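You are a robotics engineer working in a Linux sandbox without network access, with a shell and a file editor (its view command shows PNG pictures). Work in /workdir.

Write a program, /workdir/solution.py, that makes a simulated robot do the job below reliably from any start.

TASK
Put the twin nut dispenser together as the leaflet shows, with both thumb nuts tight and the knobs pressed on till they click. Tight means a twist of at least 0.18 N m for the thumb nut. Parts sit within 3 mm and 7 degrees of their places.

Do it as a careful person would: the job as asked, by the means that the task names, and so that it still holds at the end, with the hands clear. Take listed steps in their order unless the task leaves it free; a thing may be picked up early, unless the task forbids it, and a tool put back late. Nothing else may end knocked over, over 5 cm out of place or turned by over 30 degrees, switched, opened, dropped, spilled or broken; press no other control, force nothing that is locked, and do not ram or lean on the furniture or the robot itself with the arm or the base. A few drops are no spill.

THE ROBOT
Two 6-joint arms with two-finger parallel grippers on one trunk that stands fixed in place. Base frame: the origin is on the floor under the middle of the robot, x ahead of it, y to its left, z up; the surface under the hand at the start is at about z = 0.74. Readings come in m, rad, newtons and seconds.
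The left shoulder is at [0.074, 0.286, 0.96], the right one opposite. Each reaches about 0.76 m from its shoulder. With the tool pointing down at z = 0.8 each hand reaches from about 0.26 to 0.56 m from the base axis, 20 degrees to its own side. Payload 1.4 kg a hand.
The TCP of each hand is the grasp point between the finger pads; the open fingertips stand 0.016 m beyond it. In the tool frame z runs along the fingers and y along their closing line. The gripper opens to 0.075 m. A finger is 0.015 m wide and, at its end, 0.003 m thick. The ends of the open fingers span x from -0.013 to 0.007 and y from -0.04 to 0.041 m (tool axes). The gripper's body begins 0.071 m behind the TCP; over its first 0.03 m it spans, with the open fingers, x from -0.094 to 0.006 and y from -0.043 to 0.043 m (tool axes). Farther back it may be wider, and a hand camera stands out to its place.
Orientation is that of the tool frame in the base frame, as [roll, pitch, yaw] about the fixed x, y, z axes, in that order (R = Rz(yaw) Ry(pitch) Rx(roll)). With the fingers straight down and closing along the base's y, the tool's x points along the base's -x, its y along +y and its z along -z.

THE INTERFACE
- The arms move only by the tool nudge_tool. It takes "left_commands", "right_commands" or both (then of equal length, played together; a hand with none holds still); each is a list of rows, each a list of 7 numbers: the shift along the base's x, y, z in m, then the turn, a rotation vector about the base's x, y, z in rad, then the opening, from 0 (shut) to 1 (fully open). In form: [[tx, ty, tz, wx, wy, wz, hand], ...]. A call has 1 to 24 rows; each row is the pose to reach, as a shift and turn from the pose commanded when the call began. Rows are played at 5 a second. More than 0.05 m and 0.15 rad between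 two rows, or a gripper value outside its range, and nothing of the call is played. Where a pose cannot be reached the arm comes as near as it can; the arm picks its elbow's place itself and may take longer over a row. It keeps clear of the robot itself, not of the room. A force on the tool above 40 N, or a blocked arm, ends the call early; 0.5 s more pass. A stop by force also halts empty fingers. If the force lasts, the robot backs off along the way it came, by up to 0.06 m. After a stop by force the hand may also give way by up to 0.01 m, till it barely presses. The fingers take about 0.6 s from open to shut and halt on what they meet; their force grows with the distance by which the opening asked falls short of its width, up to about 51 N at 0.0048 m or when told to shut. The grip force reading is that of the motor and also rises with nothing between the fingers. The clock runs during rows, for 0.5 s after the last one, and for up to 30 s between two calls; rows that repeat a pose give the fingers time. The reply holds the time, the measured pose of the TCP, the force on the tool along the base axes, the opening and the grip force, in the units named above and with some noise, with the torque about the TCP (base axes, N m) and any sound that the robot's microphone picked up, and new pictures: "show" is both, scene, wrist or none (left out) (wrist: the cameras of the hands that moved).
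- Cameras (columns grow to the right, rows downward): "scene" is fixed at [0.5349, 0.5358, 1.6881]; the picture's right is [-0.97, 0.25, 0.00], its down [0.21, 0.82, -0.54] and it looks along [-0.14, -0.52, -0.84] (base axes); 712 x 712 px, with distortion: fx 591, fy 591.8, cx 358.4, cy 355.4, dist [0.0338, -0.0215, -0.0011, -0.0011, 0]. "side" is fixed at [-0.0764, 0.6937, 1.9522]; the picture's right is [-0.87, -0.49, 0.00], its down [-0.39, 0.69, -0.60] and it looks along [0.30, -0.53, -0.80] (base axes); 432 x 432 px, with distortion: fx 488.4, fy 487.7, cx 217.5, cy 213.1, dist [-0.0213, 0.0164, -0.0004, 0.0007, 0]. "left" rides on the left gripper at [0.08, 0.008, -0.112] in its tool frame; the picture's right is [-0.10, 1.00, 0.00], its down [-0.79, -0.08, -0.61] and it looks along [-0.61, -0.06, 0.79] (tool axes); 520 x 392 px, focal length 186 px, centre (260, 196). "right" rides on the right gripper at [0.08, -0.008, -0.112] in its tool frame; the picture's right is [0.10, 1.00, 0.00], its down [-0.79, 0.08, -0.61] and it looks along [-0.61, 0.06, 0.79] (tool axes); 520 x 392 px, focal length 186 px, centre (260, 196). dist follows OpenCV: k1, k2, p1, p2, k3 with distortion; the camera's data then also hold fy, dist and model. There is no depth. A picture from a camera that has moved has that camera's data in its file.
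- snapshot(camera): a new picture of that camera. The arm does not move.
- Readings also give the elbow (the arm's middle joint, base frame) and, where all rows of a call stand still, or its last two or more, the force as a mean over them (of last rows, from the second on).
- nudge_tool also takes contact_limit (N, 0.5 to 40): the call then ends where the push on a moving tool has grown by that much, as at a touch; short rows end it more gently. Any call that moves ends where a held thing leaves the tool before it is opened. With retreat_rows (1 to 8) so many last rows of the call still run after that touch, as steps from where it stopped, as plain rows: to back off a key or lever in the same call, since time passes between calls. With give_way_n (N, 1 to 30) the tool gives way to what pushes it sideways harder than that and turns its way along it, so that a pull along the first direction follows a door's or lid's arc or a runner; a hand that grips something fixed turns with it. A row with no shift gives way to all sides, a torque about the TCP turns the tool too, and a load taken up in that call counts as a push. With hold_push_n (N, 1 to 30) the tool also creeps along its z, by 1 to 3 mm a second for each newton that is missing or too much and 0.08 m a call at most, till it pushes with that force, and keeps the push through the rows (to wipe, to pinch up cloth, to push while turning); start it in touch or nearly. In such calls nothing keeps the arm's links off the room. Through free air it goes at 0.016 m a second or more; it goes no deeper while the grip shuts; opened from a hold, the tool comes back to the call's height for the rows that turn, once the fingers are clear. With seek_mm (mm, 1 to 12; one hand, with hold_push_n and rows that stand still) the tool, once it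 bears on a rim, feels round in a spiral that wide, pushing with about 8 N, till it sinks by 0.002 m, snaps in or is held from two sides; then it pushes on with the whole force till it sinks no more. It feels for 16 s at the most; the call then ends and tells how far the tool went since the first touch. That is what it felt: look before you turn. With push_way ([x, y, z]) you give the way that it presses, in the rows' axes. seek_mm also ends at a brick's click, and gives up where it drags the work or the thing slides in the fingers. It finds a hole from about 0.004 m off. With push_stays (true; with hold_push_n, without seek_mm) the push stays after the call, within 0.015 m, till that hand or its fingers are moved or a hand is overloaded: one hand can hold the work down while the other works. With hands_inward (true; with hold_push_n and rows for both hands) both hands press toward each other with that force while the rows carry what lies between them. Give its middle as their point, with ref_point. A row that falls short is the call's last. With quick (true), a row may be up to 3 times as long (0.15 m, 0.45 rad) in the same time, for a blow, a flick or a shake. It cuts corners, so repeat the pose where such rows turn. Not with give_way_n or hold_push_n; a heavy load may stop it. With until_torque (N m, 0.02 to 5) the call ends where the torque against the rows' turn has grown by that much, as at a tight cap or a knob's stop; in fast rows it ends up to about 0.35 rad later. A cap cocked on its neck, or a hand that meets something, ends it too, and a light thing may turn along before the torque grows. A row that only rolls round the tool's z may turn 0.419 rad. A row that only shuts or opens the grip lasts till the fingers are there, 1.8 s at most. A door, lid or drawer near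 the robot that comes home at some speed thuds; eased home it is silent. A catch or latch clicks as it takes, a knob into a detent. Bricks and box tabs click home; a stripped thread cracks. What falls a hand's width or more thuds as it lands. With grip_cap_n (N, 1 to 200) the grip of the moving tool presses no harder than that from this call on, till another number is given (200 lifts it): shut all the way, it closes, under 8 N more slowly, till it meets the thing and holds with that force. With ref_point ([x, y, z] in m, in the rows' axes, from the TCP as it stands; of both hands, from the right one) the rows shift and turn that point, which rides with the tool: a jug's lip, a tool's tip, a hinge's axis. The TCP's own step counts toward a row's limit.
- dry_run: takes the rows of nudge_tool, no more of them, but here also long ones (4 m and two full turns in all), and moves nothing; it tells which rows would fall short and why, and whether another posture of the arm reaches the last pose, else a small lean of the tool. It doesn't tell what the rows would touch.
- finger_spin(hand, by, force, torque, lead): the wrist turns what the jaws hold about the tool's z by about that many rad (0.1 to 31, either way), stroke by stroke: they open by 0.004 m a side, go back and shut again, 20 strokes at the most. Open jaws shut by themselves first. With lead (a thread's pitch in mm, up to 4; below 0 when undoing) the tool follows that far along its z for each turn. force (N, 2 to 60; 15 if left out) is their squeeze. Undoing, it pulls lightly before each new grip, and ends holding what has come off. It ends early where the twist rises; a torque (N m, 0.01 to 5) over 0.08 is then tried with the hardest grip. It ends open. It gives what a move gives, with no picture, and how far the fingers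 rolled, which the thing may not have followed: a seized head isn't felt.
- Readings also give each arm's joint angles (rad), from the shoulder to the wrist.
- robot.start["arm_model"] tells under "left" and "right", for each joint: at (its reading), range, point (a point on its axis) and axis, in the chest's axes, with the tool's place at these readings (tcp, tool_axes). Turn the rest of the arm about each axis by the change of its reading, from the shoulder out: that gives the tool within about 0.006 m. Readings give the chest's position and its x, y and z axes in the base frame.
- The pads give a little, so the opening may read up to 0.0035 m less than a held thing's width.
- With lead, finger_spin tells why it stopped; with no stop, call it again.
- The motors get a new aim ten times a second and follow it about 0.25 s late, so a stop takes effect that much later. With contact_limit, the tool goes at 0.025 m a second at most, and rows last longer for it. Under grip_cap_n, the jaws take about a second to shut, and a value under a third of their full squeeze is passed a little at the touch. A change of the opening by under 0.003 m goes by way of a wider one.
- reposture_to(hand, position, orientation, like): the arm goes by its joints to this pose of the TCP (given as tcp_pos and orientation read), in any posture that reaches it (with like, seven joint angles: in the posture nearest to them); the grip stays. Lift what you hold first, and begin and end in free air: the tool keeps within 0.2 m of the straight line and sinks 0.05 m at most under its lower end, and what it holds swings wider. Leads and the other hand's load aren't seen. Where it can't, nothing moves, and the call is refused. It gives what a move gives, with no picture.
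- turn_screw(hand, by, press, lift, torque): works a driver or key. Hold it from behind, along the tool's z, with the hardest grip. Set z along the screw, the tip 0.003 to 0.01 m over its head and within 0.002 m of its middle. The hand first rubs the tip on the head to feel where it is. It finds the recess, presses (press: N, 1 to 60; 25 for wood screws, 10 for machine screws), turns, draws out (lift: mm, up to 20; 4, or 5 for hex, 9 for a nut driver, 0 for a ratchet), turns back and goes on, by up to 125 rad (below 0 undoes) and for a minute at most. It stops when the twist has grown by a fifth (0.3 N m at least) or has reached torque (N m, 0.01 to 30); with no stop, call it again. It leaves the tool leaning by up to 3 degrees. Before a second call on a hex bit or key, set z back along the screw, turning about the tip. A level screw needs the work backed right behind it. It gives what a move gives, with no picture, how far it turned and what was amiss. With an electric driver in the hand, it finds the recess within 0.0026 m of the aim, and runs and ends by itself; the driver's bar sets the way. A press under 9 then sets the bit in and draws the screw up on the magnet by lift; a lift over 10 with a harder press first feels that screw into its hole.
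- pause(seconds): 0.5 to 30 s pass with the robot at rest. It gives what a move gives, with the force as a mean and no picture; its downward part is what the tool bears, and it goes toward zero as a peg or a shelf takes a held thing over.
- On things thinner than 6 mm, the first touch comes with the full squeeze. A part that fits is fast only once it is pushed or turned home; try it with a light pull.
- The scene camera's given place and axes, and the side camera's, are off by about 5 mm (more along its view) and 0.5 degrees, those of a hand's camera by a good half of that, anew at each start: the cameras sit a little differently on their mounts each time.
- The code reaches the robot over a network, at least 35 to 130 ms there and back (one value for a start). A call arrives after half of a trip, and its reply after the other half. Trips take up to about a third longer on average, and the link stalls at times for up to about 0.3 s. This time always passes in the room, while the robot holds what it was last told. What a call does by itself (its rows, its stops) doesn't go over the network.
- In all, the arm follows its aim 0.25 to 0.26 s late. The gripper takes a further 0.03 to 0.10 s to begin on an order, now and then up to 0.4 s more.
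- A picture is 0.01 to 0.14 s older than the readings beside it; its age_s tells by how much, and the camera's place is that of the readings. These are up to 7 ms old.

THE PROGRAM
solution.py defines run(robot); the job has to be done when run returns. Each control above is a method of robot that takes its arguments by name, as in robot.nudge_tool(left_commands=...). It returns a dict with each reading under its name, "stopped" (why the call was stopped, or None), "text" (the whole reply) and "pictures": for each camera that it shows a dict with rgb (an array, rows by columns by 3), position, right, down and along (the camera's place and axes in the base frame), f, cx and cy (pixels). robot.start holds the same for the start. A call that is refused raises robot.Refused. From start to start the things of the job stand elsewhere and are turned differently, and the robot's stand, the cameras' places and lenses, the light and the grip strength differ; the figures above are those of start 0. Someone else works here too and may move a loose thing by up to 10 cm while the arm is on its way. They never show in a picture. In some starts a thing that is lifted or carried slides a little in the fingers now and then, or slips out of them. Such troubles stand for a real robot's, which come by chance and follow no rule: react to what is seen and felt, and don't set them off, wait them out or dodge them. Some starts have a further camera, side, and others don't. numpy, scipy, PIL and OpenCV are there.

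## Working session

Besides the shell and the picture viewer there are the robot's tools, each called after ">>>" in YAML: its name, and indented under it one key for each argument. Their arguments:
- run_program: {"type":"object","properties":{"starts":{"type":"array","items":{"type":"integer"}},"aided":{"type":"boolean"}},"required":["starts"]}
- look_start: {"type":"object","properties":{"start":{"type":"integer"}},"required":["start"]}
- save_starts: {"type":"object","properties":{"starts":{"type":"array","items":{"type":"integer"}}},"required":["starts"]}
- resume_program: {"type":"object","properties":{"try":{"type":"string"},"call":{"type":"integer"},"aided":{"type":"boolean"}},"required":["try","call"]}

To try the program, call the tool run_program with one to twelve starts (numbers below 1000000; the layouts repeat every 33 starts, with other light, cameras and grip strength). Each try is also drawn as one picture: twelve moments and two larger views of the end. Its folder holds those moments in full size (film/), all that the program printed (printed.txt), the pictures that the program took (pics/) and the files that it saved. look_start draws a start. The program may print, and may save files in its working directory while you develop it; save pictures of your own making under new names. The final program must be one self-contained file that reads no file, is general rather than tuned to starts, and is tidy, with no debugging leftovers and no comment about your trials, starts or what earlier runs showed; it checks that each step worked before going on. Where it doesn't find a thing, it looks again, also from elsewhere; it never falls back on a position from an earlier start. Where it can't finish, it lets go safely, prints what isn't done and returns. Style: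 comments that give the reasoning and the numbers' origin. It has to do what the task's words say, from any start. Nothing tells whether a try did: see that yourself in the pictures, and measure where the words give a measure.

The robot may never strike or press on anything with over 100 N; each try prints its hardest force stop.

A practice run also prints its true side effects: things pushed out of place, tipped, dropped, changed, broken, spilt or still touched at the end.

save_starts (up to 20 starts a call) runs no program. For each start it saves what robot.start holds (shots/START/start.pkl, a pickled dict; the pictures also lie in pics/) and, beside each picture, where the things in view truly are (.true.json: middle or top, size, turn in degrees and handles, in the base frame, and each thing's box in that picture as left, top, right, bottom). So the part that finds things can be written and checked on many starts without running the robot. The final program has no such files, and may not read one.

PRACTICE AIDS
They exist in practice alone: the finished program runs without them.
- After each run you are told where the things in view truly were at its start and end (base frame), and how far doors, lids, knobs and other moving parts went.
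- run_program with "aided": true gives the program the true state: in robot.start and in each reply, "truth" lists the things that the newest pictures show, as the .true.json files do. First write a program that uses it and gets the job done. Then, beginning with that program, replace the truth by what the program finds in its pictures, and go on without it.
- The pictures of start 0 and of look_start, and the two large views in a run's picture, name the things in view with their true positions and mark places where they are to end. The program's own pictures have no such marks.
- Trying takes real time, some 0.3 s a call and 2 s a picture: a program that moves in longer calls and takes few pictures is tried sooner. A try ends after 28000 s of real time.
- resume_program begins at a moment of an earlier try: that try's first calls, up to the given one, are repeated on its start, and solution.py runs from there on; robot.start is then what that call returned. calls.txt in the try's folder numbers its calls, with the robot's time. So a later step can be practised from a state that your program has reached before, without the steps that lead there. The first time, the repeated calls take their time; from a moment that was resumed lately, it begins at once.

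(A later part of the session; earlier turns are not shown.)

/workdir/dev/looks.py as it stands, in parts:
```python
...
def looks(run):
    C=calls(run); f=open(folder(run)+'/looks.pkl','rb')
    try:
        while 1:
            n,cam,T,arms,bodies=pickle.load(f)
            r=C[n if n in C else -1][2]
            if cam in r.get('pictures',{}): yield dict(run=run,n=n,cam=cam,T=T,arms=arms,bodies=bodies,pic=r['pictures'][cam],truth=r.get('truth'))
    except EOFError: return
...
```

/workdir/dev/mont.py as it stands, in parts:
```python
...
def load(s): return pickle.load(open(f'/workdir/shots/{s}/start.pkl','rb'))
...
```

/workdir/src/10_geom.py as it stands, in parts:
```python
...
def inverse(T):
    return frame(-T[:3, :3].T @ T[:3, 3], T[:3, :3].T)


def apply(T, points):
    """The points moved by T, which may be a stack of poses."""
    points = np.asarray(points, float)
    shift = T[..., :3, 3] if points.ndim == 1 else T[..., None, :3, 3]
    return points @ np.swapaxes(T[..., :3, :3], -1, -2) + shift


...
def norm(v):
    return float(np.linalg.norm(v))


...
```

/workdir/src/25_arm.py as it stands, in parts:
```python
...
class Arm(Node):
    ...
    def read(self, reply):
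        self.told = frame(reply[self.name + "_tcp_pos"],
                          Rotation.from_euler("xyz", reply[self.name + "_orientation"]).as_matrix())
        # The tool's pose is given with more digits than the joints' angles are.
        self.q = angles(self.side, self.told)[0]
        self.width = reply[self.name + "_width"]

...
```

```bash
cd /workdir && cat dev/ex.py dev/core.py dev/mock.py dev/t_top.py dev/harness.py
```

```text
from harness import *
import resource
U=np.array([1e3]*3+[1/DEG]*3)
def f(v,n=1): return '['+' '.join(('%.'+str(n)+'f')%x for x in v)+']'
class X(Job):
    resumed=False; until=None; seat=None
    def true(s,b):
        c=[t for t in things(s.robot) if KIND.get(t['name']) is b.kind] if s.robot.truth else []
        c=[t for t in c if norm(np.array(t['centre'])-b.middle())<.04]
        return min(c,key=lambda t:norm(np.array(t['centre'])-b.middle())) if c else None
    def err(s,b):
        t,ts=s.true(b),s.true(s.world.stand)
        if not t: return ''
        if not ts or b is s.world.stand or not b.parent: return 'e-t(abs) %s'%f((b.middle()-t['centre'])*1e3)
        TS=true_bodies([ts])[0][1]; p=apply(inverse(TS),t['centre'])
        return 'e-t %s tilt %s'%(f((apply(inverse(s.world.stand.pose()),b.middle())-p)*1e3),t['tilt'])
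    def look(s,camera,*watched,**o):
        B=list(s.world.bodies); seen=super().look(camera,*watched,**o)
        cv2.imwrite('v%03d_%s.jpg'%(s.robot.n,camera),draw(s.view,s.world.bodies,1.6 if camera in s.world.arms else 1.3,txt=s.robot.n,sup=seen)[...,::-1])
        with open('looks.pkl','ab') as fl: pickle.dump((s.robot.n,camera,s.view.T,[(a.name,a.q,a.width,a.errors) for a in s.world.arms.values()],[(b.kind.name,b.pose(),isinstance(b.parent,Arm),seen.get(b)) for b in s.world.bodies]),fl)
        gone=[b.kind.name for b in B if b not in s.world.bodies]
        if gone: say('   ',s.robot.n,camera,'LOST',gone)
        if watched:
            b=watched[0]; say('   ',s.robot.n,'look',*['%s %.2f'%(x.kind.name.split()[-1],seen.get(x,-1)) for x in watched],'off '+f(s.seat.offset(b)*U) if s.seat else '',s.err(b))
        return seen
    def steer(s,arm,*a,**k):
        n=s.robot.n; r=super().steer(arm,*a,**k)
        if s.robot.n>n and not hasattr(s,'twists'): say('   ',s.robot.n,'steer',s.robot.n-n,'from %.1f'%(r*1e3),f(s.seat.offset(arm.held)*U) if s.seat and arm.held else f(step_of(inverse(a[0])@arm.pose())*U))
        return r
    def pick(s,arm,body,grip):
        s.seat=None; say('  pick',body.kind.name,arm.name,'tilt',grip.tilt,'w %.1f'%(grip.width*1e3),'at',f(body.middle(),3),'trust %.2f'%body.root().trust)
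        super().pick(arm,body,grip); say('    width %.1f'%(arm.width*1e3),'in hand',f(difference(body.local,inverse(grip.T))*U))
    def put_down(s,arm,pose): s.seat=None; say('  put down',f(pose[:3,3],3)); super().put_down(arm,pose)
    def insert(s,arm,seat): s.seat=seat; super().insert(arm,seat)
    def enter(s,arm,seat,*a):
        r=super().enter(arm,seat,*a); say('   ',s.robot.n,'enter',r,f(seat.offset(arm.held)*U)); return r
    def rub(s,arm,*a):
        n,o=s.robot.n,s.seat.offset(arm.held); r=super().rub(arm,*a)
        if s.robot.n>n: say('   ',n,'RUB from',f(o*U),'rounds',s.robot.n-n,r,f(s.seat.offset(arm.held)*U))
        return r
    def press(s,arm,seat,*a):
        r=super().press(arm,seat,*a); say('   ',s.robot.n,'press',r,f(seat.offset(arm.held)*U),s.reply[arm.name+'_wrist_force']); return r
    def sweep(s,nut):
        s.seat=None; r=super().sweep(nut); say('  sweep',r[0].name,r[1].tilt,r[3]/DEG); return r
    def play(s,arm,c,openings=None,**k):
        super().play(arm,c,openings,**k)
        if k.get('quick') and openings is None: s.twists.append('%.2f'%s.reply[arm.name+'_moment'][2])
        elif k.get('quick'): s.twists.append('|')
    def guard(s,fn,*a):
        try: return fn(*a)
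        except Trouble as t: say('  TROUBLE',s.robot.n,t); s.troubles.append('%d %s'%(s.robot.n,str(t)[:60])); raise
    def recover(s): s.guard(super().recover)
    def advance(s,seats):
        checkpoint(s,seats[0].kind.name)
        if seats[0].kind is s.until: raise KeyboardInterrupt
        s.guard(super().advance,seats)
    def screw(s,seat):
        checkpoint(s,'screw'); s.twists=[]
        try: s.guard(super().screw,seat)
        finally: say('    twists',*s.twists); del s.twists
        say('    nut',f(seat.body.local[:3,3]*1e3),s.err(seat.body))
    def survey(s):
        if not s.resumed: super().survey(); say('survey',*['%s:%d'%(b.kind.name.split()[-1][:4],b.trust*100) for b in s.world.kit if not b.parent],'table',s.world.table)
    def leave(s,arm,seat): say('    leave'); super().leave(arm,seat)
    def sink(s,arm,seat):
        r=super().sink(arm,seat); say('    sink',r); return r
    def rake(s,body): say('  rake',body.kind.name,f(body.middle(),3)); r=super().rake(body); say('  raked',r); return r
    def draw(s,arm,body,pose,drag): s.seat=None; say('  draw',f(drag,3)); super().draw(arm,body,pose,drag)
    def inspect(s,p,least): say('  inspect',f(p,3),least); super().inspect(p,least)
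    def set_aside(s,body,*a): say('  set aside',body.kind.name); return super().set_aside(body,*a)
    def face_front(s): checkpoint(s,'turn'); s.seat=None; s.guard(super().face_front); say('    stand',f(s.world.stand.pose()[:2,3],3),'%.0f'%(yaw_of(s.world.stand.pose())/DEG),s.true(s.world.stand))
    def grasp_for(s,poses): r=super().grasp_for(poses); say('  twirl',r[0].name,r[1].tilt,r[1].width,r[2],'of',len(poses),f(poses[0][:2,3],3),f(poses[-1][:2,3],3)); return r
    def follow(s,arm,st,*a,**k):
        super().follow(arm,st,*a,**k)
        if arm.load.any() and arm.held: say('   ',s.robot.n,'push',f(s.seat.offset(arm.held)*U),s.reply[arm.name+'_wrist_force'])
        elif arm.load.any(): say('   ',s.robot.n,'lag',f(difference(arm.tool(st[-1]),arm.pose())*U),'wrench',f(np.linalg.solve(arm.steering(frame(s.world.stand.pose()[:3,3])).T,arm.load*STIFFNESS)),s.reply[arm.name+'_wrist_force'],s.reply[arm.name+'_moment'],'w %.1f'%(arm.width*1e3))
    def regain(s,arm): c=arm.command-arm.q; super().regain(arm); say('   ',s.robot.n,'regain')
def audit(s):
    T=things(s.robot) if s.robot.truth else []; S=[t for t in T if t['name']=='dispenser stand']
    if S:
        TS=true_bodies(S)[0][1]
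        for t in T: say('  end',t['name'],f(apply(inverse(TS),t['centre'])*1e3),'yaw %.0f'%(wrap(t['yaw']*DEG-yaw_of(TS))/DEG),'tilt',t['tilt'])
def main(robot,cls=X,until=None):
    robot=Logged(robot); t0=time.time(); resumed=robot.start['time_s']>0
    if resumed: robot.start=dict(robot.start,pictures=robot.start.get('pictures') or {})
    j=cls(robot); j.troubles=[]
    if resumed: restore(j,robot); j.resumed=True; robot.start=dict(robot.start,pictures={'scene':None})
    j.until=until
    try: j.assemble(); msg='DONE'
    except Trouble as t: msg='FAILED '+str(t)
    except KeyboardInterrupt: msg='until'
    except Exception: msg='CRASH '+traceback.format_exc()[-200:]; say(traceback.format_exc())
    say(msg)
    try: j.finish(); j.look('scene'); audit(j)
    except Exception: msg+=' FINISH '+traceback.format_exc()[-100:]
    print(msg,'| placed',sum(s.body is not None for s in j.seats),'| t %.0f wall %.0f cpu %.0f MB %d'%(robot.t,time.time()-t0,time.process_time(),resource.getrusage(0).ru_maxrss/1024),'|',j.troubles)
import sys,glob,os; os.environ['OPENBLAS_NUM_THREADS']=os.environ['OMP_NUM_THREADS']='1'; import cv2; cv2.setNumThreads(1); sys.path.insert(0,'/workdir/dev')
for _f in sorted(glob.glob(os.environ.get('SRC','/workdir/src')+'/*.py')): exec(compile(open(_f).read(),_f,'exec'))
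from view import grid,up,log
from truth import truth
from mont import load
import pickle,time
np.set_printoptions(precision=3,suppress=True,linewidth=170)
KIND={'dispenser stand':STAND,'bridge plate':PLATE,'catch cup':CUP,'wheel housing':HOUSING,'paddle wheel':WHEEL,'hopper':HOPPER,'red hopper lid':RED_LID,'green hopper lid':GREEN_LID,'red price ticket':RED_TICKET,'green price ticket':GREEN_TICKET,'thumb nut':NUT,'wheel knob':KNOB}
def true_bodies(T):
    out=[]
    for t in T:
        k=KIND[t['name']]; x,y,z=t['centre']; yaw=t['yaw']*DEG
        out.append((k,planar(x,y,TABLE+k.rest+.008*('ticket' in k.name),yaw)@frame(-k.middle*[1,1,0])))
    return out
def draw(view,bodies,k=2,box=None,gam=.6,txt=None,sup={}):
    im=up(view.rgb,k,gam); S=[b.shape() for b in bodies]
    for i,b in enumerate(bodies):
        o=Outline(view,*S[i],S[:i]+S[i+1:],spacing=2)
        c=(255,0,255) if sup.get(b,1)>=Fit.GOOD else (255,0,0)
        for p in o.pixel: cv2.circle(im,tuple(np.round(((p+.5)*k-.5)*4).astype(int)),3,c,-1,shift=2)
        if b in sup and len(o.pixel): cv2.putText(im,'%.2f'%sup[b],tuple((o.pixel.min(0)*k).astype(int)),0,.45,(0,0,255),1)
    if box is not None: im=im[max(0,int(box[1]*k)):int(box[3]*k),max(0,int(box[0]*k)):int(box[2]*k)]
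    im=im.copy()
    if txt is not None: cv2.putText(im,str(txt),(5,22),0,.7,(255,255,0),2)
    return im
from ex import *
from t_plan import setup
class Refused(Exception): pass
class Mock:
    Refused=Refused
    def __init__(s,st):
        s.start=load(st); s.n=0; s.t=0; s.truth={}; s.last=s.start; s.nl=0
    def bind(s,j):
        s.j=j; s.cmd={n:a.told.copy() for n,a in j.world.arms.items()}; s.q={n:a.q.copy() for n,a in j.world.arms.items()}; s.w={n:OPEN for n in s.q}; s.turns=0; s.rng=np.random.default_rng(0); s.worst=(9,)
    def nudge_tool(s,left_commands=None,right_commands=None,show='none',quick=False,grip_cap_n=None):
        r={'stopped':None,'pictures':{},'text':''}; s.n+=1; j=s.j
        for n,rows in(('left',left_commands),('right',right_commands)):
            a=j.world.arms[n]
            if rows:
                R=np.array(rows); assert 1<=len(R)<=24 and np.isfinite(R).all(); D=np.diff(np.vstack([np.zeros(7),R]),axis=0); k=3 if quick else 1
                assert np.linalg.norm(D[:,:3],axis=1).max()<=.05*k and np.linalg.norm(D[:,3:6],axis=1).max()<=.15*k,'row too long'
                s.t+=.2*len(R)+.6; Q=[]
                for row in R:
                    c,spare=angles(a.side,nudged(s.cmd[n],row[:6]))
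                    if spare<-1e-4 or (c<LIMITS[:,0]).any() or (c>LIMITS[:,1]).any(): say('  SHORT',s.n,spare,c); j.troubles.append('short %d'%s.n)
                    b=BAND+SCATTER*s.rng.standard_normal(6); s.q[n]=np.where(abs(c-s.q[n])>b,c-np.sign(c-s.q[n])*b,s.q[n]); Q.append(s.q[n])
                s.cmd[n]=nudged(s.cmd[n],R[-1,:6]); s.w[n]=max(R[-1,6]*OPEN,j.gw if R[-1,6]==0 else 0)
                if a.held and a.held.kind is KNOB and j.seat and j.seat.offset(a.held)[2]<.003: r['heard']='snap'
                s.turns+=norm(R[-1,3:6])*(quick and R[-1,6]==0)
            T=links(a.side,s.q[n])[5]; r[n+'_tcp_pos']=T[:3,3]; r[n+'_orientation']=Rotation.from_matrix(T[:3,:3]).as_euler('xyz'); r[n+'_width']=s.w[n]
            r[n+'_moment']=[0,0,.4*(s.turns>6.3*2*np.pi)]; r[n+'_wrist_force']=[0,0,0]
        r['time_s']=s.t; s.last=r; return r
class M(X):
    gw=0
    def look(s,camera,*w,**k): s.view=None; return {}
    def survey(s): [s.world.view(n,s.robot.start['pictures'][n]) for n in s.world.arms]; s.both([polar(arm,*PARK) for arm in s.world.arms.values()])
    def locate(s,b,needed=True):
        for x in b:
            if x.middle()[2]>.5 and not x.parent: x.trust=1
    def shut(s,arm,body,grip,*a): s.gw=grip.width; super().shut(arm,body,grip,*a)
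    def sweep(s,nut): r=super().sweep(nut); s.span=r[3]; return r
    def advance(s,seats):
        for x in seats:
            for b in s.world.of(x.kind):
                if b not in s.world.bodies and b.middle()[2]<.5 and not x.body: b.parent,b.local=x.parent,x.local; x.body=b; return
        s.guard(Job.advance,s,seats)
    def face_front(s): s.guard(Job.face_front,s)
    def screw(s,seat): s.twists=[]; s.robot.turns=0; s.guard(Job.screw,s,seat)
def brief():
    import re; out=[]
    for l in open('log.txt'):
        m=re.match(r'  pick (.*) (left|right) tilt (-?\d+)',l)
        if m: out.append(m[1].split()[-1][:3]+'.'+m[2][0]+m[3])
        elif 'put down' in l: out[-1]+='>'
        elif 'twirl' in l: out.append('T('+' '.join(l.split()[1:7])+')')
        elif 'set aside' in l: out.append('A')
        elif 'raked' in l: out.append('RAKE'+l.split()[1][0])
        elif ' draw' in l: out.append('D'+l[6:-1].replace(' ',','))
    return ' '.join(out)
World.review=lambda *a:False
if __name__=='__main__':
  for st in map(int,sys.argv[1:]):
    os.makedirs(f'/tmp/m{st}',exist_ok=True); os.chdir(f'/tmp/m{st}'); open('log.txt','w')
    j0=setup(st); r=Mock(st); j=M(r); vars(j).update({k:v for k,v in vars(j0).items() if k!='robot'}); r.bind(j); j.troubles=[]; t0=time.time()
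    try: j.assemble(); j.finish(); msg='DONE'
    except Trouble as t: msg='FAILED '+str(t)
    print(st,msg,sum(s.body is not None for s in j.seats),'t %.0f calls %d cpu %.0f'%(r.t,r.n,time.time()-t0),sorted(set(j.troubles))[:5],brief(),flush=True)
from t_plan import *
def top(w,txt=''):
    k=520; im=np.full((int(.95*k),int(1.7*k),3),255,np.uint8)
    P=lambda p:np.c_[(0.85-p[...,1])*k,(0.95-p[...,0])*k].astype(np.int32)
    x0,x1=w.table[:2]; cv2.rectangle(im,tuple(P(np.array([[x0,1]]))[0].tolist()),tuple(P(np.array([[x1,-1]]))[0].tolist()),(240,230,200),-1)
    for a in w.arms.values():
        for r in .2,.4,.6,.7: cv2.circle(im,tuple(P(a.foot[None])[0].tolist()),int(r*k),(200,200,200),1)
    col={BLACK:(0,0,0),ORANGE:(255,120,0),METAL:(130,130,150),WHITE:(190,190,190),BLUE:(0,0,255),RED:(255,0,0),GREEN:(0,160,0),CLEAR:(120,220,255),VAGUE:(150,110,60),WOOD:(150,110,60),YELLOW:(255,255,0)}
    for b in w.bodies:
        for pts,_,st in b.kind.solids:
            h=cv2.convexHull(P(apply(b.pose(),pts*MM))); cv2.polylines(im,[h],True,col[st],1 if b.kind in(LEAFLET,STAND) else 2)
    cv2.putText(im,str(txt),(5,25),0,.8,(0,0,0),2)
    return im
if __name__=='__main__':
    grid([top(setup(int(s)).world,s) for s in sys.argv[1:]],2)
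import sys; sys.path.insert(0,'/workdir/dev')
import core, copyreg, traceback
from core import *
def _kind(n): return getattr(core,n)
KN={id(v):k for k,v in vars(core).items() if isinstance(v,Kind)}
copyreg.pickle(Kind,lambda k:(_kind,(KN[id(k)],)) if id(k) in KN else (copyreg._reconstructor,(Kind,object,None),k.__dict__))
def say(*a):
    with open('log.txt','a') as f: print(*a,file=f)
def pack(r):
    r=dict(r)
    if r.get('pictures'): r['pictures']={c:{**p,'rgb':cv2.imencode('.png',np.ascontiguousarray(p['rgb']))[1]} for c,p in r['pictures'].items()}
    return r
def unpack(r):
    r=dict(r)
    if r.get('pictures'): r['pictures']={c:{**p,'rgb':cv2.imdecode(p['rgb'],1)} for c,p in r['pictures'].items()}
    return r
class Logged:
    def __init__(s,robot): s.r=robot; s.start=robot.start; s.Refused=robot.Refused; s.n=0; s.f=open('calls.pkl','wb'); s.truth={}; s.t=0; s.note('start',{},robot.start)
    def note(s,name,k,r):
        pickle.dump((s.n,name,k,pack(r)),s.f); s.f.flush()
        if 'time_s' in r: s.last=r; s.t=r['time_s']; s.nl=s.n
        if r.get('truth'): s.truth=r['truth']
        if r.get('stopped'): say('  STOP',s.n,r['stopped'])
        if r.get('heard'): say('  HEARD',s.n,r['heard'])
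    def __getattr__(s,name):
        def f(**k):
            t0=time.time(); r=getattr(s.r,name)(**k); r['wall']=time.time()-t0; s.n+=1; s.note(name,k,r); return r
        return f
def folder(run):
    a,_,b=str(run).partition('_'); return glob.glob(f'/workdir/runs/{int(a):03d}_'+(f'start{b}' if b else '*'))[0]
def calls(run):
    f=open(folder(run)+'/calls.pkl','rb'); out={}
    try:
        while 1: n,name,k,r=pickle.load(f); out[n if name!='start' else -1]=(name,k,r)
    except EOFError: return out
def key(r): return '%.1f_%.4f_%.4f'%(r['time_s'],r['left_tcp_pos'][0],r['right_tcp_pos'][0])
def checkpoint(job,name=''):
    d={k:v for k,v in vars(job).items() if k not in('robot','view','reply','pictures')}
    pickle.dump((job.robot.nl,d),open('ck_%s_%03d.pkl'%(key(job.robot.last),job.robot.nl),'wb')); say('==',name,'call',job.robot.nl,'t',job.robot.t,'cpu %.0f'%time.process_time())
def restore(job,robot):
    val=lambda k:np.array(list(map(float,k.split('_')[:3])))*[.01,1,1]
    f=min(sorted(glob.glob('/workdir/runs/*/ck_*.pkl'))[::-1],key=lambda f:norm(val(f.split('ck_')[1])-val(key(robot.start)))); print('restore',f,key(robot.start))
    robot.n,d=pickle.load(open(f,'rb')); vars(job).update(d); job.reply=robot.start; job.pictures={}; job.robot=robot; job.world.read(robot.start)
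def things(robot):
    t=robot.truth
    return t['things'] if isinstance(t,dict) else t
def ckpt(run,n):
    return pickle.load(open(glob.glob(folder(run)+f'/ck_*_{n:03d}.pkl')[0],'rb'))[1]
ALLG={k:G+RESCUES.get(k,[])+RAKE_GRIPS*(k is HOPPER) for k,G in GRIPS.items()}
def _grip(n,i): return ALLG[getattr(core,n)][i]
GN={id(g):(KN[id(k)],i) for k,G in ALLG.items() for i,g in enumerate(G)}
copyreg.pickle(Grip,lambda g:(_grip,GN[id(g)]) if id(g) in GN else (copyreg._reconstructor,(Grip,object,None),g.__dict__))
```

```bash
cd /workdir && awk '/== hopper/{p=1} p' runs/027_start20/log.txt | cut -c1-190 | head -120
```

```text
== hopper call 351 t 754.6 cpu 86
  pick hopper right tilt 48 w 55.3 at [0.474 -0.237 0.794] trust 0.87
    352 look hopper 0.65  e-t(abs) [0.8 -1.7 0.2]
    355 look hopper 0.58  e-t [2.0 -1.8 -0.7] tilt 1
    width 54.9 in hand [1.4 2.2 0.1 -1.6 0.4 -0.3]
  STOP 356 stopped in row 10 (right hand): the held thing left the tool; the commanded pose is now the measured one
  TROUBLE 357 stopped in row 10 (right hand): the held thing left the tool; the commanded pose is now the measured one
    360 regain
== hopper call 360 t 779.0 cpu 88
  inspect [0.473 -0.044 0.794] 0.55
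  pick hopper left tilt 36 w 2.5 at [0.635 0.459 0.794] trust 0.84
    363 look hopper 0.78  e-t(abs) [2.9 1.2 0.2]
    367 steer 3 from 8.5 [-5.0 3.8 -3.3 1.0 0.2 -0.1]
    369 look hopper 0.82  e-t [0.2 3.2 0.6] tilt 1
    width 2.7 in hand [2.6 -0.0 4.7 -0.1 -0.5 -0.2]
    370 look hopper 0.85 stand -1.00 off [1.6 -0.2 13.4 -0.6 -1.0 -1.5] e-t [0.6 -0.7 0.4] tilt 1
    373 steer 2 from 3.9 [-1.0 1.7 10.5 0.3 -0.9 -0.0]
    374 look hopper 0.78 stand -1.00 off [0.2 1.5 10.0 0.3 -1.0 -0.3] e-t [0.3 0.2 0.0] tilt 1
    380 steer 6 from 2.3 [-1.1 1.1 11.9 0.8 -0.5 -0.1]
    381 enter True [-1.2 -0.5 2.4 -0.6 -0.1 -0.2]
    382 look hopper 0.81 stand -1.00 off [-0.4 1.8 -0.2 1.0 0.1 0.3] e-t [0.6 -0.1 -0.1] tilt 0
    sink True
    leave
    384 look hopper 0.83 off [-0.1 0.5 0.6 0.3 -0.4 0.1] e-t [0.5 -0.8 0.7] tilt 0
== hopper call 384 t 819.1 cpu 94
  pick hopper right tilt 54 w 55.3 at [0.491 -0.289 0.783] trust 0.82
    386 look hopper 0.72  e-t(abs) [0.3 -1.2 -0.1]
    388 steer 1 from 2.9 [-1.3 -1.0 0.1 -0.6 -0.1 0.5]
    390 look hopper 0.25  e-t [2.2 -0.4 1.1] tilt 90
    width 54.9 in hand [0.1 -0.1 -3.0 0.0 -0.5 -0.0]
    392 look hopper 0.57 stand -1.00 off [29.1 0.8 0.4 1.1 -11.2 -3.2] e-t [-5.6 -2.9 -12.6] tilt 21
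    395 steer 2 from 4.8 [1.1 1.2 10.5 1.4 -0.2 1.0]
    396 look hopper 0.48 stand -1.00 off [1.2 2.1 9.4 1.7 0.1 1.2] e-t [-1.6 -1.3 -13.6] tilt 10
    400 steer 4 from 3.6 [0.1 0.2 10.0 1.8 0.5 0.8]
    401 enter True [-0.8 0.9 3.1 2.3 1.1 0.8]
    402 look hopper 0.26 stand -1.00 off [3.4 0.3 -6.1 0.3 -0.2 0.0] e-t [-6.3 -3.0 -19.1] tilt 10
    sink False
    403 right LOST ['red lid']
    403 look hopper 0.53 stand -1.00 off [4.3 4.6 26.6 2.4 -1.0 5.8] e-t [-6.6 -4.2 -13.4] tilt 10
    405 look hopper 0.50 stand -1.00 off [-1.4 -1.2 8.4 0.1 0.6 -0.3] e-t [-8.1 -4.1 -14.5] tilt 9
    408 steer 3 from 3.7 [-0.6 -0.2 11.0 0.4 -0.1 0.2]
    409 enter True [-0.9 0.2 2.6 0.9 0.4 0.3]
    410 look hopper 0.48 stand -1.00 off [2.6 0.1 -5.3 0.1 -0.2 -0.0] e-t [-9.4 -4.3 -18.2] tilt 10
    sink True
    leave
  HEARD 411 thud, thud
    412 look hopper 0.38 off [0.1 0.3 -0.2 -0.0 -0.0 0.0] 
== red lid call 412 t 874.0 cpu 102
  inspect [0.288 0.584 0.754] 0.55
  pick red lid left tilt 18 w 35.2 at [0.289 0.585 0.754] trust 1.00
    415 look lid 0.00  
  TROUBLE 415 something has been moved
== red lid call 415 t 886.4 cpu 103
  pick red lid left tilt 12 w 35.2 at [0.365 0.611 0.754] trust 1.00
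    416 look lid 1.00  e-t(abs) [2.9 1.3 -0.2]
    419 look lid 0.48  e-t [0.4 5.1 1.6] tilt 1
    width 35.4 in hand [-0.6 -0.0 1.5 -0.0 0.1 -0.0]
    421 look lid 0.29 hopper 0.84 off [0.9 -1.1 23.7 -0.5 -0.4 -0.3] e-t [1.0 -3.0 -0.6] tilt 1
    423 steer 1 from 3.2 [-1.4 -1.3 11.3 -0.6 -0.2 0.1]
    424 look lid 0.54 hopper 0.86 off [-0.6 -1.3 14.2 -0.4 -1.1 -0.4] e-t [0.5 -2.3 2.8] tilt 0
    426 steer 2 from 2.4 [-0.0 -0.9 12.5 -0.7 -0.3 -0.0]
    427 RUB from [-1.2 4.4 10.1 -0.3 -0.3 0.3]
    428 enter False [-0.6 1.4 10.9 -0.9 -0.5 0.2]
    429 look lid 0.59 hopper 0.83 off [-0.6 2.1 20.2 -0.9 -0.7 -0.1] e-t [0.4 -2.0 1.9] tilt 1
    431 steer 1 from 4.3 [-0.6 -1.2 13.5 -0.4 -0.5 0.3]
    432 look lid 0.69 hopper 0.90 off [-1.7 -1.1 13.3 -0.5 -0.5 0.4] e-t [1.2 -2.2 3.0] tilt 1
    433 steer 1 from 2.2 [-0.9 -2.6 11.3 -1.2 -0.9 -0.2]
    434 enter True [-1.5 -1.8 3.3 -2.5 -0.7 -0.2]
    435 look lid 0.60 hopper 0.78 off [0.2 -1.7 2.9 0.6 -0.8 -0.2] e-t [1.1 -2.1 2.6] tilt 1
    sink True
    leave
    437 look lid 0.91 off [-0.5 -0.0 0.5 2.0 -1.4 -0.0] e-t [0.1 -0.8 0.3] tilt 0
== green lid call 437 t 923.0 cpu 109
  pick green lid right tilt 54 w 13.0 at [0.437 -0.352 0.754] trust 0.99
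    439 look lid 0.97  e-t(abs) [-0.1 -1.1 -0.2]
    442 look lid 0.79  e-t [2.3 -2.1 0.3] tilt 1
    width 13.4 in hand [1.2 -0.5 0.6 0.4 -0.1 -0.4]
    444 look lid 0.86 hopper 0.43 off [-3.8 1.5 19.0 1.6 1.3 -0.2] e-t [2.6 -0.6 0.4] tilt 3
    446 steer 1 from 6.2 [-1.9 -1.0 10.6 0.7 -0.1 0.4]
    447 look lid 0.82 hopper 0.35 off [-2.4 -0.6 11.3 1.2 0.0 0.3] e-t [4.4 -0.2 1.8] tilt 1
    448 steer 1 from 2.6 [-0.7 -0.7 11.9 1.0 -0.5 0.6]
    449 enter True [-0.2 -1.4 1.0 1.9 0.2 0.7]
    450 look lid 0.87 hopper 0.32 off [0.5 -3.5 -4.1 0.5 -0.4 -0.0] e-t [2.6 -0.6 0.8] tilt 0
    sink True
    leave
    452 look lid 0.00 off [-0.7 -0.4 0.3 0.2 -0.1 -0.3] 
  TROUBLE 452 the green lid is not in its seat
== green lid call 452 t 953.8 cpu 113
  inspect [0.435 0.117 0.754] 0.55
  pick green lid right tilt 48 w 13.0 at [0.496 0.024 0.754] trust 0.88
    461 look lid 0.00  
  TROUBLE 461 something has been moved
== green lid call 461 t 985.2 cpu 118
  inspect [0.491 0.024 0.754] 0.55
  pick green lid left tilt 36 w 35.2 at [0.530 -0.051 0.754] trust 0.36
    472 left LOST ['green lid']
    472 look lid 0.00  
  TROUBLE 472 something has been moved
== green lid call 472 t 1021.8 cpu 125
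  inspect [0.532 -0.055 0.754] 0.55
  pick green lid left tilt 42 w 35.2 at [0.558 -0.048 0.754] trust 0.38
    484 left LOST ['green lid']
    484 look lid 0.00  
  TROUBLE 484 something has been moved
== green lid call 484 t 1059.4 cpu 132
  inspect [0.559 -0.048 0.754] 0.55
  pick green lid right tilt 54 w 13.0 at [0.496 0.022 0.754] trust 0.56
    494 look lid 0.00  
  TROUBLE 494 something has been moved
== green lid call 494 t 1092.5 cpu 137
  inspect [0.496 0.022 0.754] 0.55
  pick green lid right tilt 48 w 13.0 at [0.543 -0.065 0.754] trust 0.32
    504 right LOST ['green lid']
    504 look lid 0.00  
  TROUBLE 504 something has been moved
== green lid call 504 t 1125.1 cpu 143
  inspect [0.542 -0.065 0.754] 0.55
  pick green lid left tilt 42 w 35.2 at [0.542 -0.039 0.754] trust 0.23
    514 left LOST ['green lid']
    514 look lid 0.00  
```

```bash
cd /workdir && cat src/35_search.py && grep -h HEARD runs/02[0-7]*/log.txt | awk '{$1="";$2="";print}' | sort | uniq -c | sort -rn
```

```text
# ------------------------------------------------------------------ finding parts

def colours(view, kind, pose, others):
    """The share of a part's visible surface that has its colour in the picture, and the share that is visible."""
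    local = apply(inverse(view.T) @ pose, kind.specks + 0.08 * (kind.middle - kind.specks))
    pixels = view.pixels(local)
    framed = view.inside(pixels) & (local[:, 2] > 0.01)
    depth, _, stuff, owner = cast(view, [(kind.mesh, pose), *others, *view.blockers], pixels[framed])
    clear = CLEAR in kind.speck_stuff
    if clear:
        stuff[owner < 0], owner[owner < 0] = CLEAR, 0
    shown = (owner == 0) & (stuff != VAGUE)
    looks = [view.looks[s][v, u] for s, (u, v) in zip(stuff[shown], np.rint(pixels[framed][shown]).astype(int))]
    # Another thing that shows through a clear part speaks neither for it nor against it.
    looks += [0.5] * np.sum(clear & (owner > 0) & (depth > local[framed, 2]))
    return np.mean(looks) if looks else 0, len(looks) / len(local)


def apron(kind, rest):
    """Points of the table just round a part that lies so, and the outward direction at each."""
    foot = cv2.convexHull((apply(rest, kind.mesh.points)[:, :2] / MM).astype(np.float32))[:, 0] * MM
    foot = np.vstack([foot, foot[0]])
    way = np.r_[0, np.cumsum(np.linalg.norm(np.diff(foot, axis=0), axis=1))]
    points = np.array([np.interp(np.arange(24) / 24 * way[-1], way, column) for column in foot.T]).T
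    out = (np.roll(points, -1, 0) - np.roll(points, 1, 0))[:, ::-1] * (1, -1)
    out /= np.linalg.norm(out, axis=1, keepdims=True)
    return np.c_[points + 0.009 * out, np.zeros(24)], np.c_[out, np.zeros(24)]


# Turned by so many degrees, these parts look nearly the same.
RIVALS = {STAND.name: 180, WHEEL.name: 180, HOUSING.name: 90}


class Search:
    """Looks for a part in what the known shapes leave of a view: first by colours, all over the table,
    then by edges at the likeliest places."""

    HIDDEN = 0.35

    def __init__(self, view, table, known):
        self.view, self.known = view, []
        self.looks = np.zeros((YELLOW + 1, *view.size[::-1]), np.float16)
        for stuff, look in view.looks.items():
            self.looks[stuff] = look
        self.pixels = np.mgrid[1:view.size[1]:3, 1:view.size[0]:3][::-1].transpose(1, 2, 0)
        x, y, _ = view.at_height(self.pixels.reshape(-1, 2), TABLE).T
        self.hide((x < table[0]) | (x > table[1]) | (y < table[2]) | (y > table[3]), (BLACK, WHITE, METAL, CLEAR))
        self.explain(view.blockers)
        self.known = []
        self.explain(known)

    def hide(self, mask, materials):
        """Makes these of the grid's pixels count neither for nor against a guess."""
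        mask = np.pad(np.kron(mask.reshape(self.pixels.shape[:2]), np.ones((3, 3), np.uint8)), (0, 2))
        mask = cv2.dilate(mask[:self.view.size[1], :self.view.size[0]], np.ones((3, 3))) > 0
        for stuff in materials:
            self.looks[stuff, mask] = self.HIDDEN

    def explain(self, shapes):
        self.known += shapes
        stuff = np.concatenate([cast(self.view, shapes, part, None)[2] for part in np.array_split(self.pixels.reshape(-1, 2), 8)])
        self.hide((stuff != NOTHING) & (stuff != CLEAR), self.view.looks)
        self.hide(stuff == CLEAR, (WHITE, METAL, CLEAR, WOOD))

    def look(self, points, stuff):
        local = apply(inverse(self.view.T), points).astype(np.float32)
        pixels = np.rint(self.view.pixels(local))
        inside = self.view.inside(pixels, 0) & (local[..., 2] > 0.01)
        u, v = np.moveaxis(np.where(inside[..., None], pixels, 0).astype(int), -1, 0)
        return np.where(inside, self.looks[stuff, v, u], self.HIDDEN)

    def guesses(self, kind, rest, yaws, region):
        """Poses on the table that put the part on its colours and wood before it, with their scores."""
        step = np.clip(kind.radius / 22, 0.004, 0.007)
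        cells = np.mgrid[region[0]:region[1]:step, region[2]:region[3]:step, TABLE:1][..., 0].transpose(1, 2, 0)
        rest = shifted(rest, -apply(rest, kind.specks).mean(0) * (1, 1, 0))
        specks, (table, outward) = apply(rest, kind.specks), apron(kind, rest)
        coloured = self.look(cells + specks.mean(0), np.bincount(kind.speck_stuff).argmax()) > 0.5
        cells = cells[cv2.dilate(np.uint8(coloured), np.ones((2 * int(0.5 * kind.radius / step) + 1,) * 2)) > 0]
        found = []
        for turn in hinge(2, yaws) if len(cells) else ():
            near = cells[self.look(cells[:, None] + apply(turn, specks[:8]), kind.speck_stuff[:8]).mean(1) > 0.3]
            round_it = near[:, None] + apply(turn, table)
            facing = ((self.view.T[:3, 3] - round_it) * apply(turn, outward)).sum(2) > -0.02
            score = (0.65 * self.look(near[:, None] + apply(turn, specks), kind.speck_stuff).mean(1)
                     + 0.35 * (self.look(round_it, WOOD) * facing).sum(1) / np.maximum(facing.sum(1), 1))
            for _ in range(4):
                if len(score) and score.max() > 0.42:
                    found.append((score.max(), shifted(turn @ rest, near[score.argmax()])))
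                    score[np.linalg.norm(near - near[score.argmax()], axis=1) < 0.6 * kind.radius] = 0
        return found

    def check(self, kind, pose):
        """Moves a guess onto the picture's edges. Gives how well it fits there, from 0 to 1, and that pose."""
        view = self.view
        turn = np.clip(0.5 / kind.radius, 5, 8) if kind.period or pose[2, 2] < 0.9 else 0
        sd = spread((4, 4, 0), 0) if kind is LEAFLET else spread(np.array([1, 1, 0]) * (4 + 50 * kind.radius), (0, 0, turn))
        for sigmas in (6, 4, 2.5)[kind.radius < 0.08:], (1.5,):
            outline, pivot = Outline(view, kind.mesh, pose, self.known), apply(pose, kind.middle)
            if outline.length[outline.plain].sum() < 20:
                return 0, pose
            step = anneal(lambda s, sigma: outline.rate(view, s, pivot, sigma), np.diag(sd ** 2), sigmas, 96)
            pose, sd = frame(pivot) @ stepped(step) @ shifted(pose, -pivot), sd / 3
        outline.update(view, pose)
        colour, visible = colours(view, kind, pose, self.known)
        return outline.support(view) * ramp(colour, 0.1, 0.6) * ramp(visible, 0.1, 0.6), pose

    def settle(self, kind, pose):
        """Like check, but also tries the turn that the part is easily taken for."""
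        turns = [0, RIVALS[kind.name] * DEG] if kind.name in RIVALS and abs(pose[2, 2]) > 0.9 else [0]
        return max((self.check(kind, pose @ hinge(2, turn)) for turn in turns), key=lambda entry: entry[0])

    def find(self, kind, region, ways, yaws=None, most=8, refuted=()):
        """How well the likeliest pose of a part that lies in one of these ways fits, and that pose.
        A place counts for less each time that it has been refuted."""
        found = [(0, 0, None)]
        for rest in ways:
            period = kind.period if abs(rest[2, 2]) > 0.9 else 2 * np.pi
            step = min(15 * DEG, 0.02 / kind.radius)
            guesses, tried = self.guesses(kind, rest, np.arange(0, period or step, step) if yaws is None else yaws, region), []
            for score, pose in sorted(guesses, key=lambda guess: -guess[0]):
                specks = apply(pose, kind.specks[:12])
                if len(tried) < most and all(np.linalg.norm(specks[:, None] - other, axis=2).min(1).max() > 0.25 * kind.radius
                                             or norm(specks.mean(0) - other[:12].mean(0)) > 0.5 * kind.radius for other in tried):
                    tried.append(apply(pose, kind.specks))
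                    quality, pose = self.check(kind, pose)
                    weight = ramp(score, 0.2, 0.8) * 0.7 ** sum(norm(apply(pose, kind.middle) - p) < 0.015 for p in refuted)
                    found.append((quality * weight, weight, pose))
        quality, weight, pose = max(found, key=lambda entry: entry[0])
        if quality and kind.name in RIVALS:
            quality, pose = self.settle(kind, pose)
            quality *= weight
        return quality, pose
     34   snap
      2   thud
      1   thud, thud
```

```bash
cd /workdir && cat > dev/q_seated.py <<'EOF'
from harness import *
import collections,re
st=collections.defaultdict(list)
for d in sorted(glob.glob('/workdir/runs/02[5-7]_*')):
    if not os.path.exists(d+'/looks.pkl'): continue
    f=open(d+'/looks.pkl','rb'); L=[]
    try:
        while 1: L.append(pickle.load(f))
    except EOFError: pass
    txt=open(d+'/log.txt').read()
    for m in re.finditer(r'leave\n(?:.*HEARD.*\n)?\s+(\d+) look (\w+) (-?[\d.]+)',txt):
        n=int(m[1]); i=[k for k,l in enumerate(L) if l[0]==n]
        if len(i)<2: continue
        i=i[0]; S=[b[1] for b in L[i][4] if b[0]=='stand'][0]
        c=[b for b in L[i][4] if b[0].endswith(m[2]) and b[3] is not None and abs(b[3]-float(m[3]))<.006]
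        if not c: continue
        p=apply(inverse(S),c[0][1][:3,3]); seq=[]
        for l in L[i:i+12]:
            S=[b[1] for b in l[4] if b[0]=='stand']
            if not S: continue
            for b in l[4]:
                if b[0]==c[0][0] and not b[2] and norm(apply(inverse(S[0]),b[1][:3,3])-p)<.01 and b[3] is not None: seq.append((l[1][0],b[3]))
        st[m[2]].append((d[-11:],n,seq))
for k,v in st.items():
    sc=[q for _,_,s in v for c,q in s[:2] if c=='s']; w=[s[0][1] for _,_,s in v]; later=[np.median([q for c,q in s[2:] if c!='s']) for _,_,s in v if [q for c,q in s[2:] if c!='s']]
    P=lambda x:np.percentile(x,[0,5,25,50]).round(2) if len(x) else None
    print(k,len(v),'wrist',P(w),'scene',len(sc),P(sc),'later',P(later))
for e in st['hopper']:
    if 'start20' in e[0] or min(q for c,q in e[2])<.45: print(e[0],e[1],' '.join('%s%.2f'%x for x in e[2]))
EOF
cd dev && python3 q_seated.py; grep -h -B1 "sink True" ../runs/02[5-7]*/log.txt | grep look | awk '{print $3,$4}' | sort -k1,1 -k2,2n | awk '{c[$1]++; if(c[$1]<=4) s[$1]=s[$1]" "$2} END{for(k in c) print k,c[k],s[k]}'
```

```text
cup 20 wrist [0.88 0.95 0.98 1.  ] scene 16 [0.98 0.99 1.   1.  ] later [0.86 0.9  0.97 0.99]
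plate 8 wrist [0.96 0.96 0.97 0.98] scene 8 [0.85 0.88 0.93 0.95] later [0.89 0.9  0.94 0.97]
nut 16 wrist [0.92 0.96 0.99 1.  ] scene 15 [0.79 0.9  0.96 1.  ] later [0.9  0.9  0.95 0.97]
housing 16 wrist [0.82 0.86 0.98 1.  ] scene 15 [0.77 0.81 0.91 0.98] later [0.86 0.88 0.93 0.96]
wheel 16 wrist [0.83 0.86 0.91 0.95] scene 15 [0.63 0.78 0.88 0.95] later [0.82 0.83 0.89 0.93]
knob 16 wrist [0.77 0.79 0.92 0.96] scene 15 [0.74 0.76 0.86 0.96] later [0.45 0.47 0.75 0.85]
hopper 16 wrist [0.38 0.56 0.7  0.8 ] scene 16 [0.39 0.68 0.82 0.85] later [0.15 0.34 0.71 0.83]
lid 16 wrist [0.   0.39 0.89 0.97] scene 15 [0.81 0.88 0.98 1.  ] later [0.6  0.68 0.9  0.97]
ticket 14 wrist [0.85 0.89 0.93 0.96] scene 10 [0.   0.34 0.79 0.84] later [0.92 0.93 0.94 0.98]
027_start17 542 l0.85 s0.92 r0.40 r0.32 r0.25 r0.44 l0.64
027_start20 384 l0.83 s0.87 r0.72
027_start20 412 r0.38 s0.39 l0.19 l0.14 l0.17 l0.15 l0.14 l0.12
wheel 16  0.75 0.78 0.86 0.87
nut 16  0.87 0.90 0.92 0.93
hopper 16  0.48 0.67 0.69 0.69
lid 16  0.60 0.73 0.84 0.87
plate 8  0.92 0.94 0.94 0.96
cup 20  0.81 0.83 0.89 0.92
ticket 14  0.76 0.89 0.90 0.92
housing 16  0.74 0.89 0.89 0.92
```

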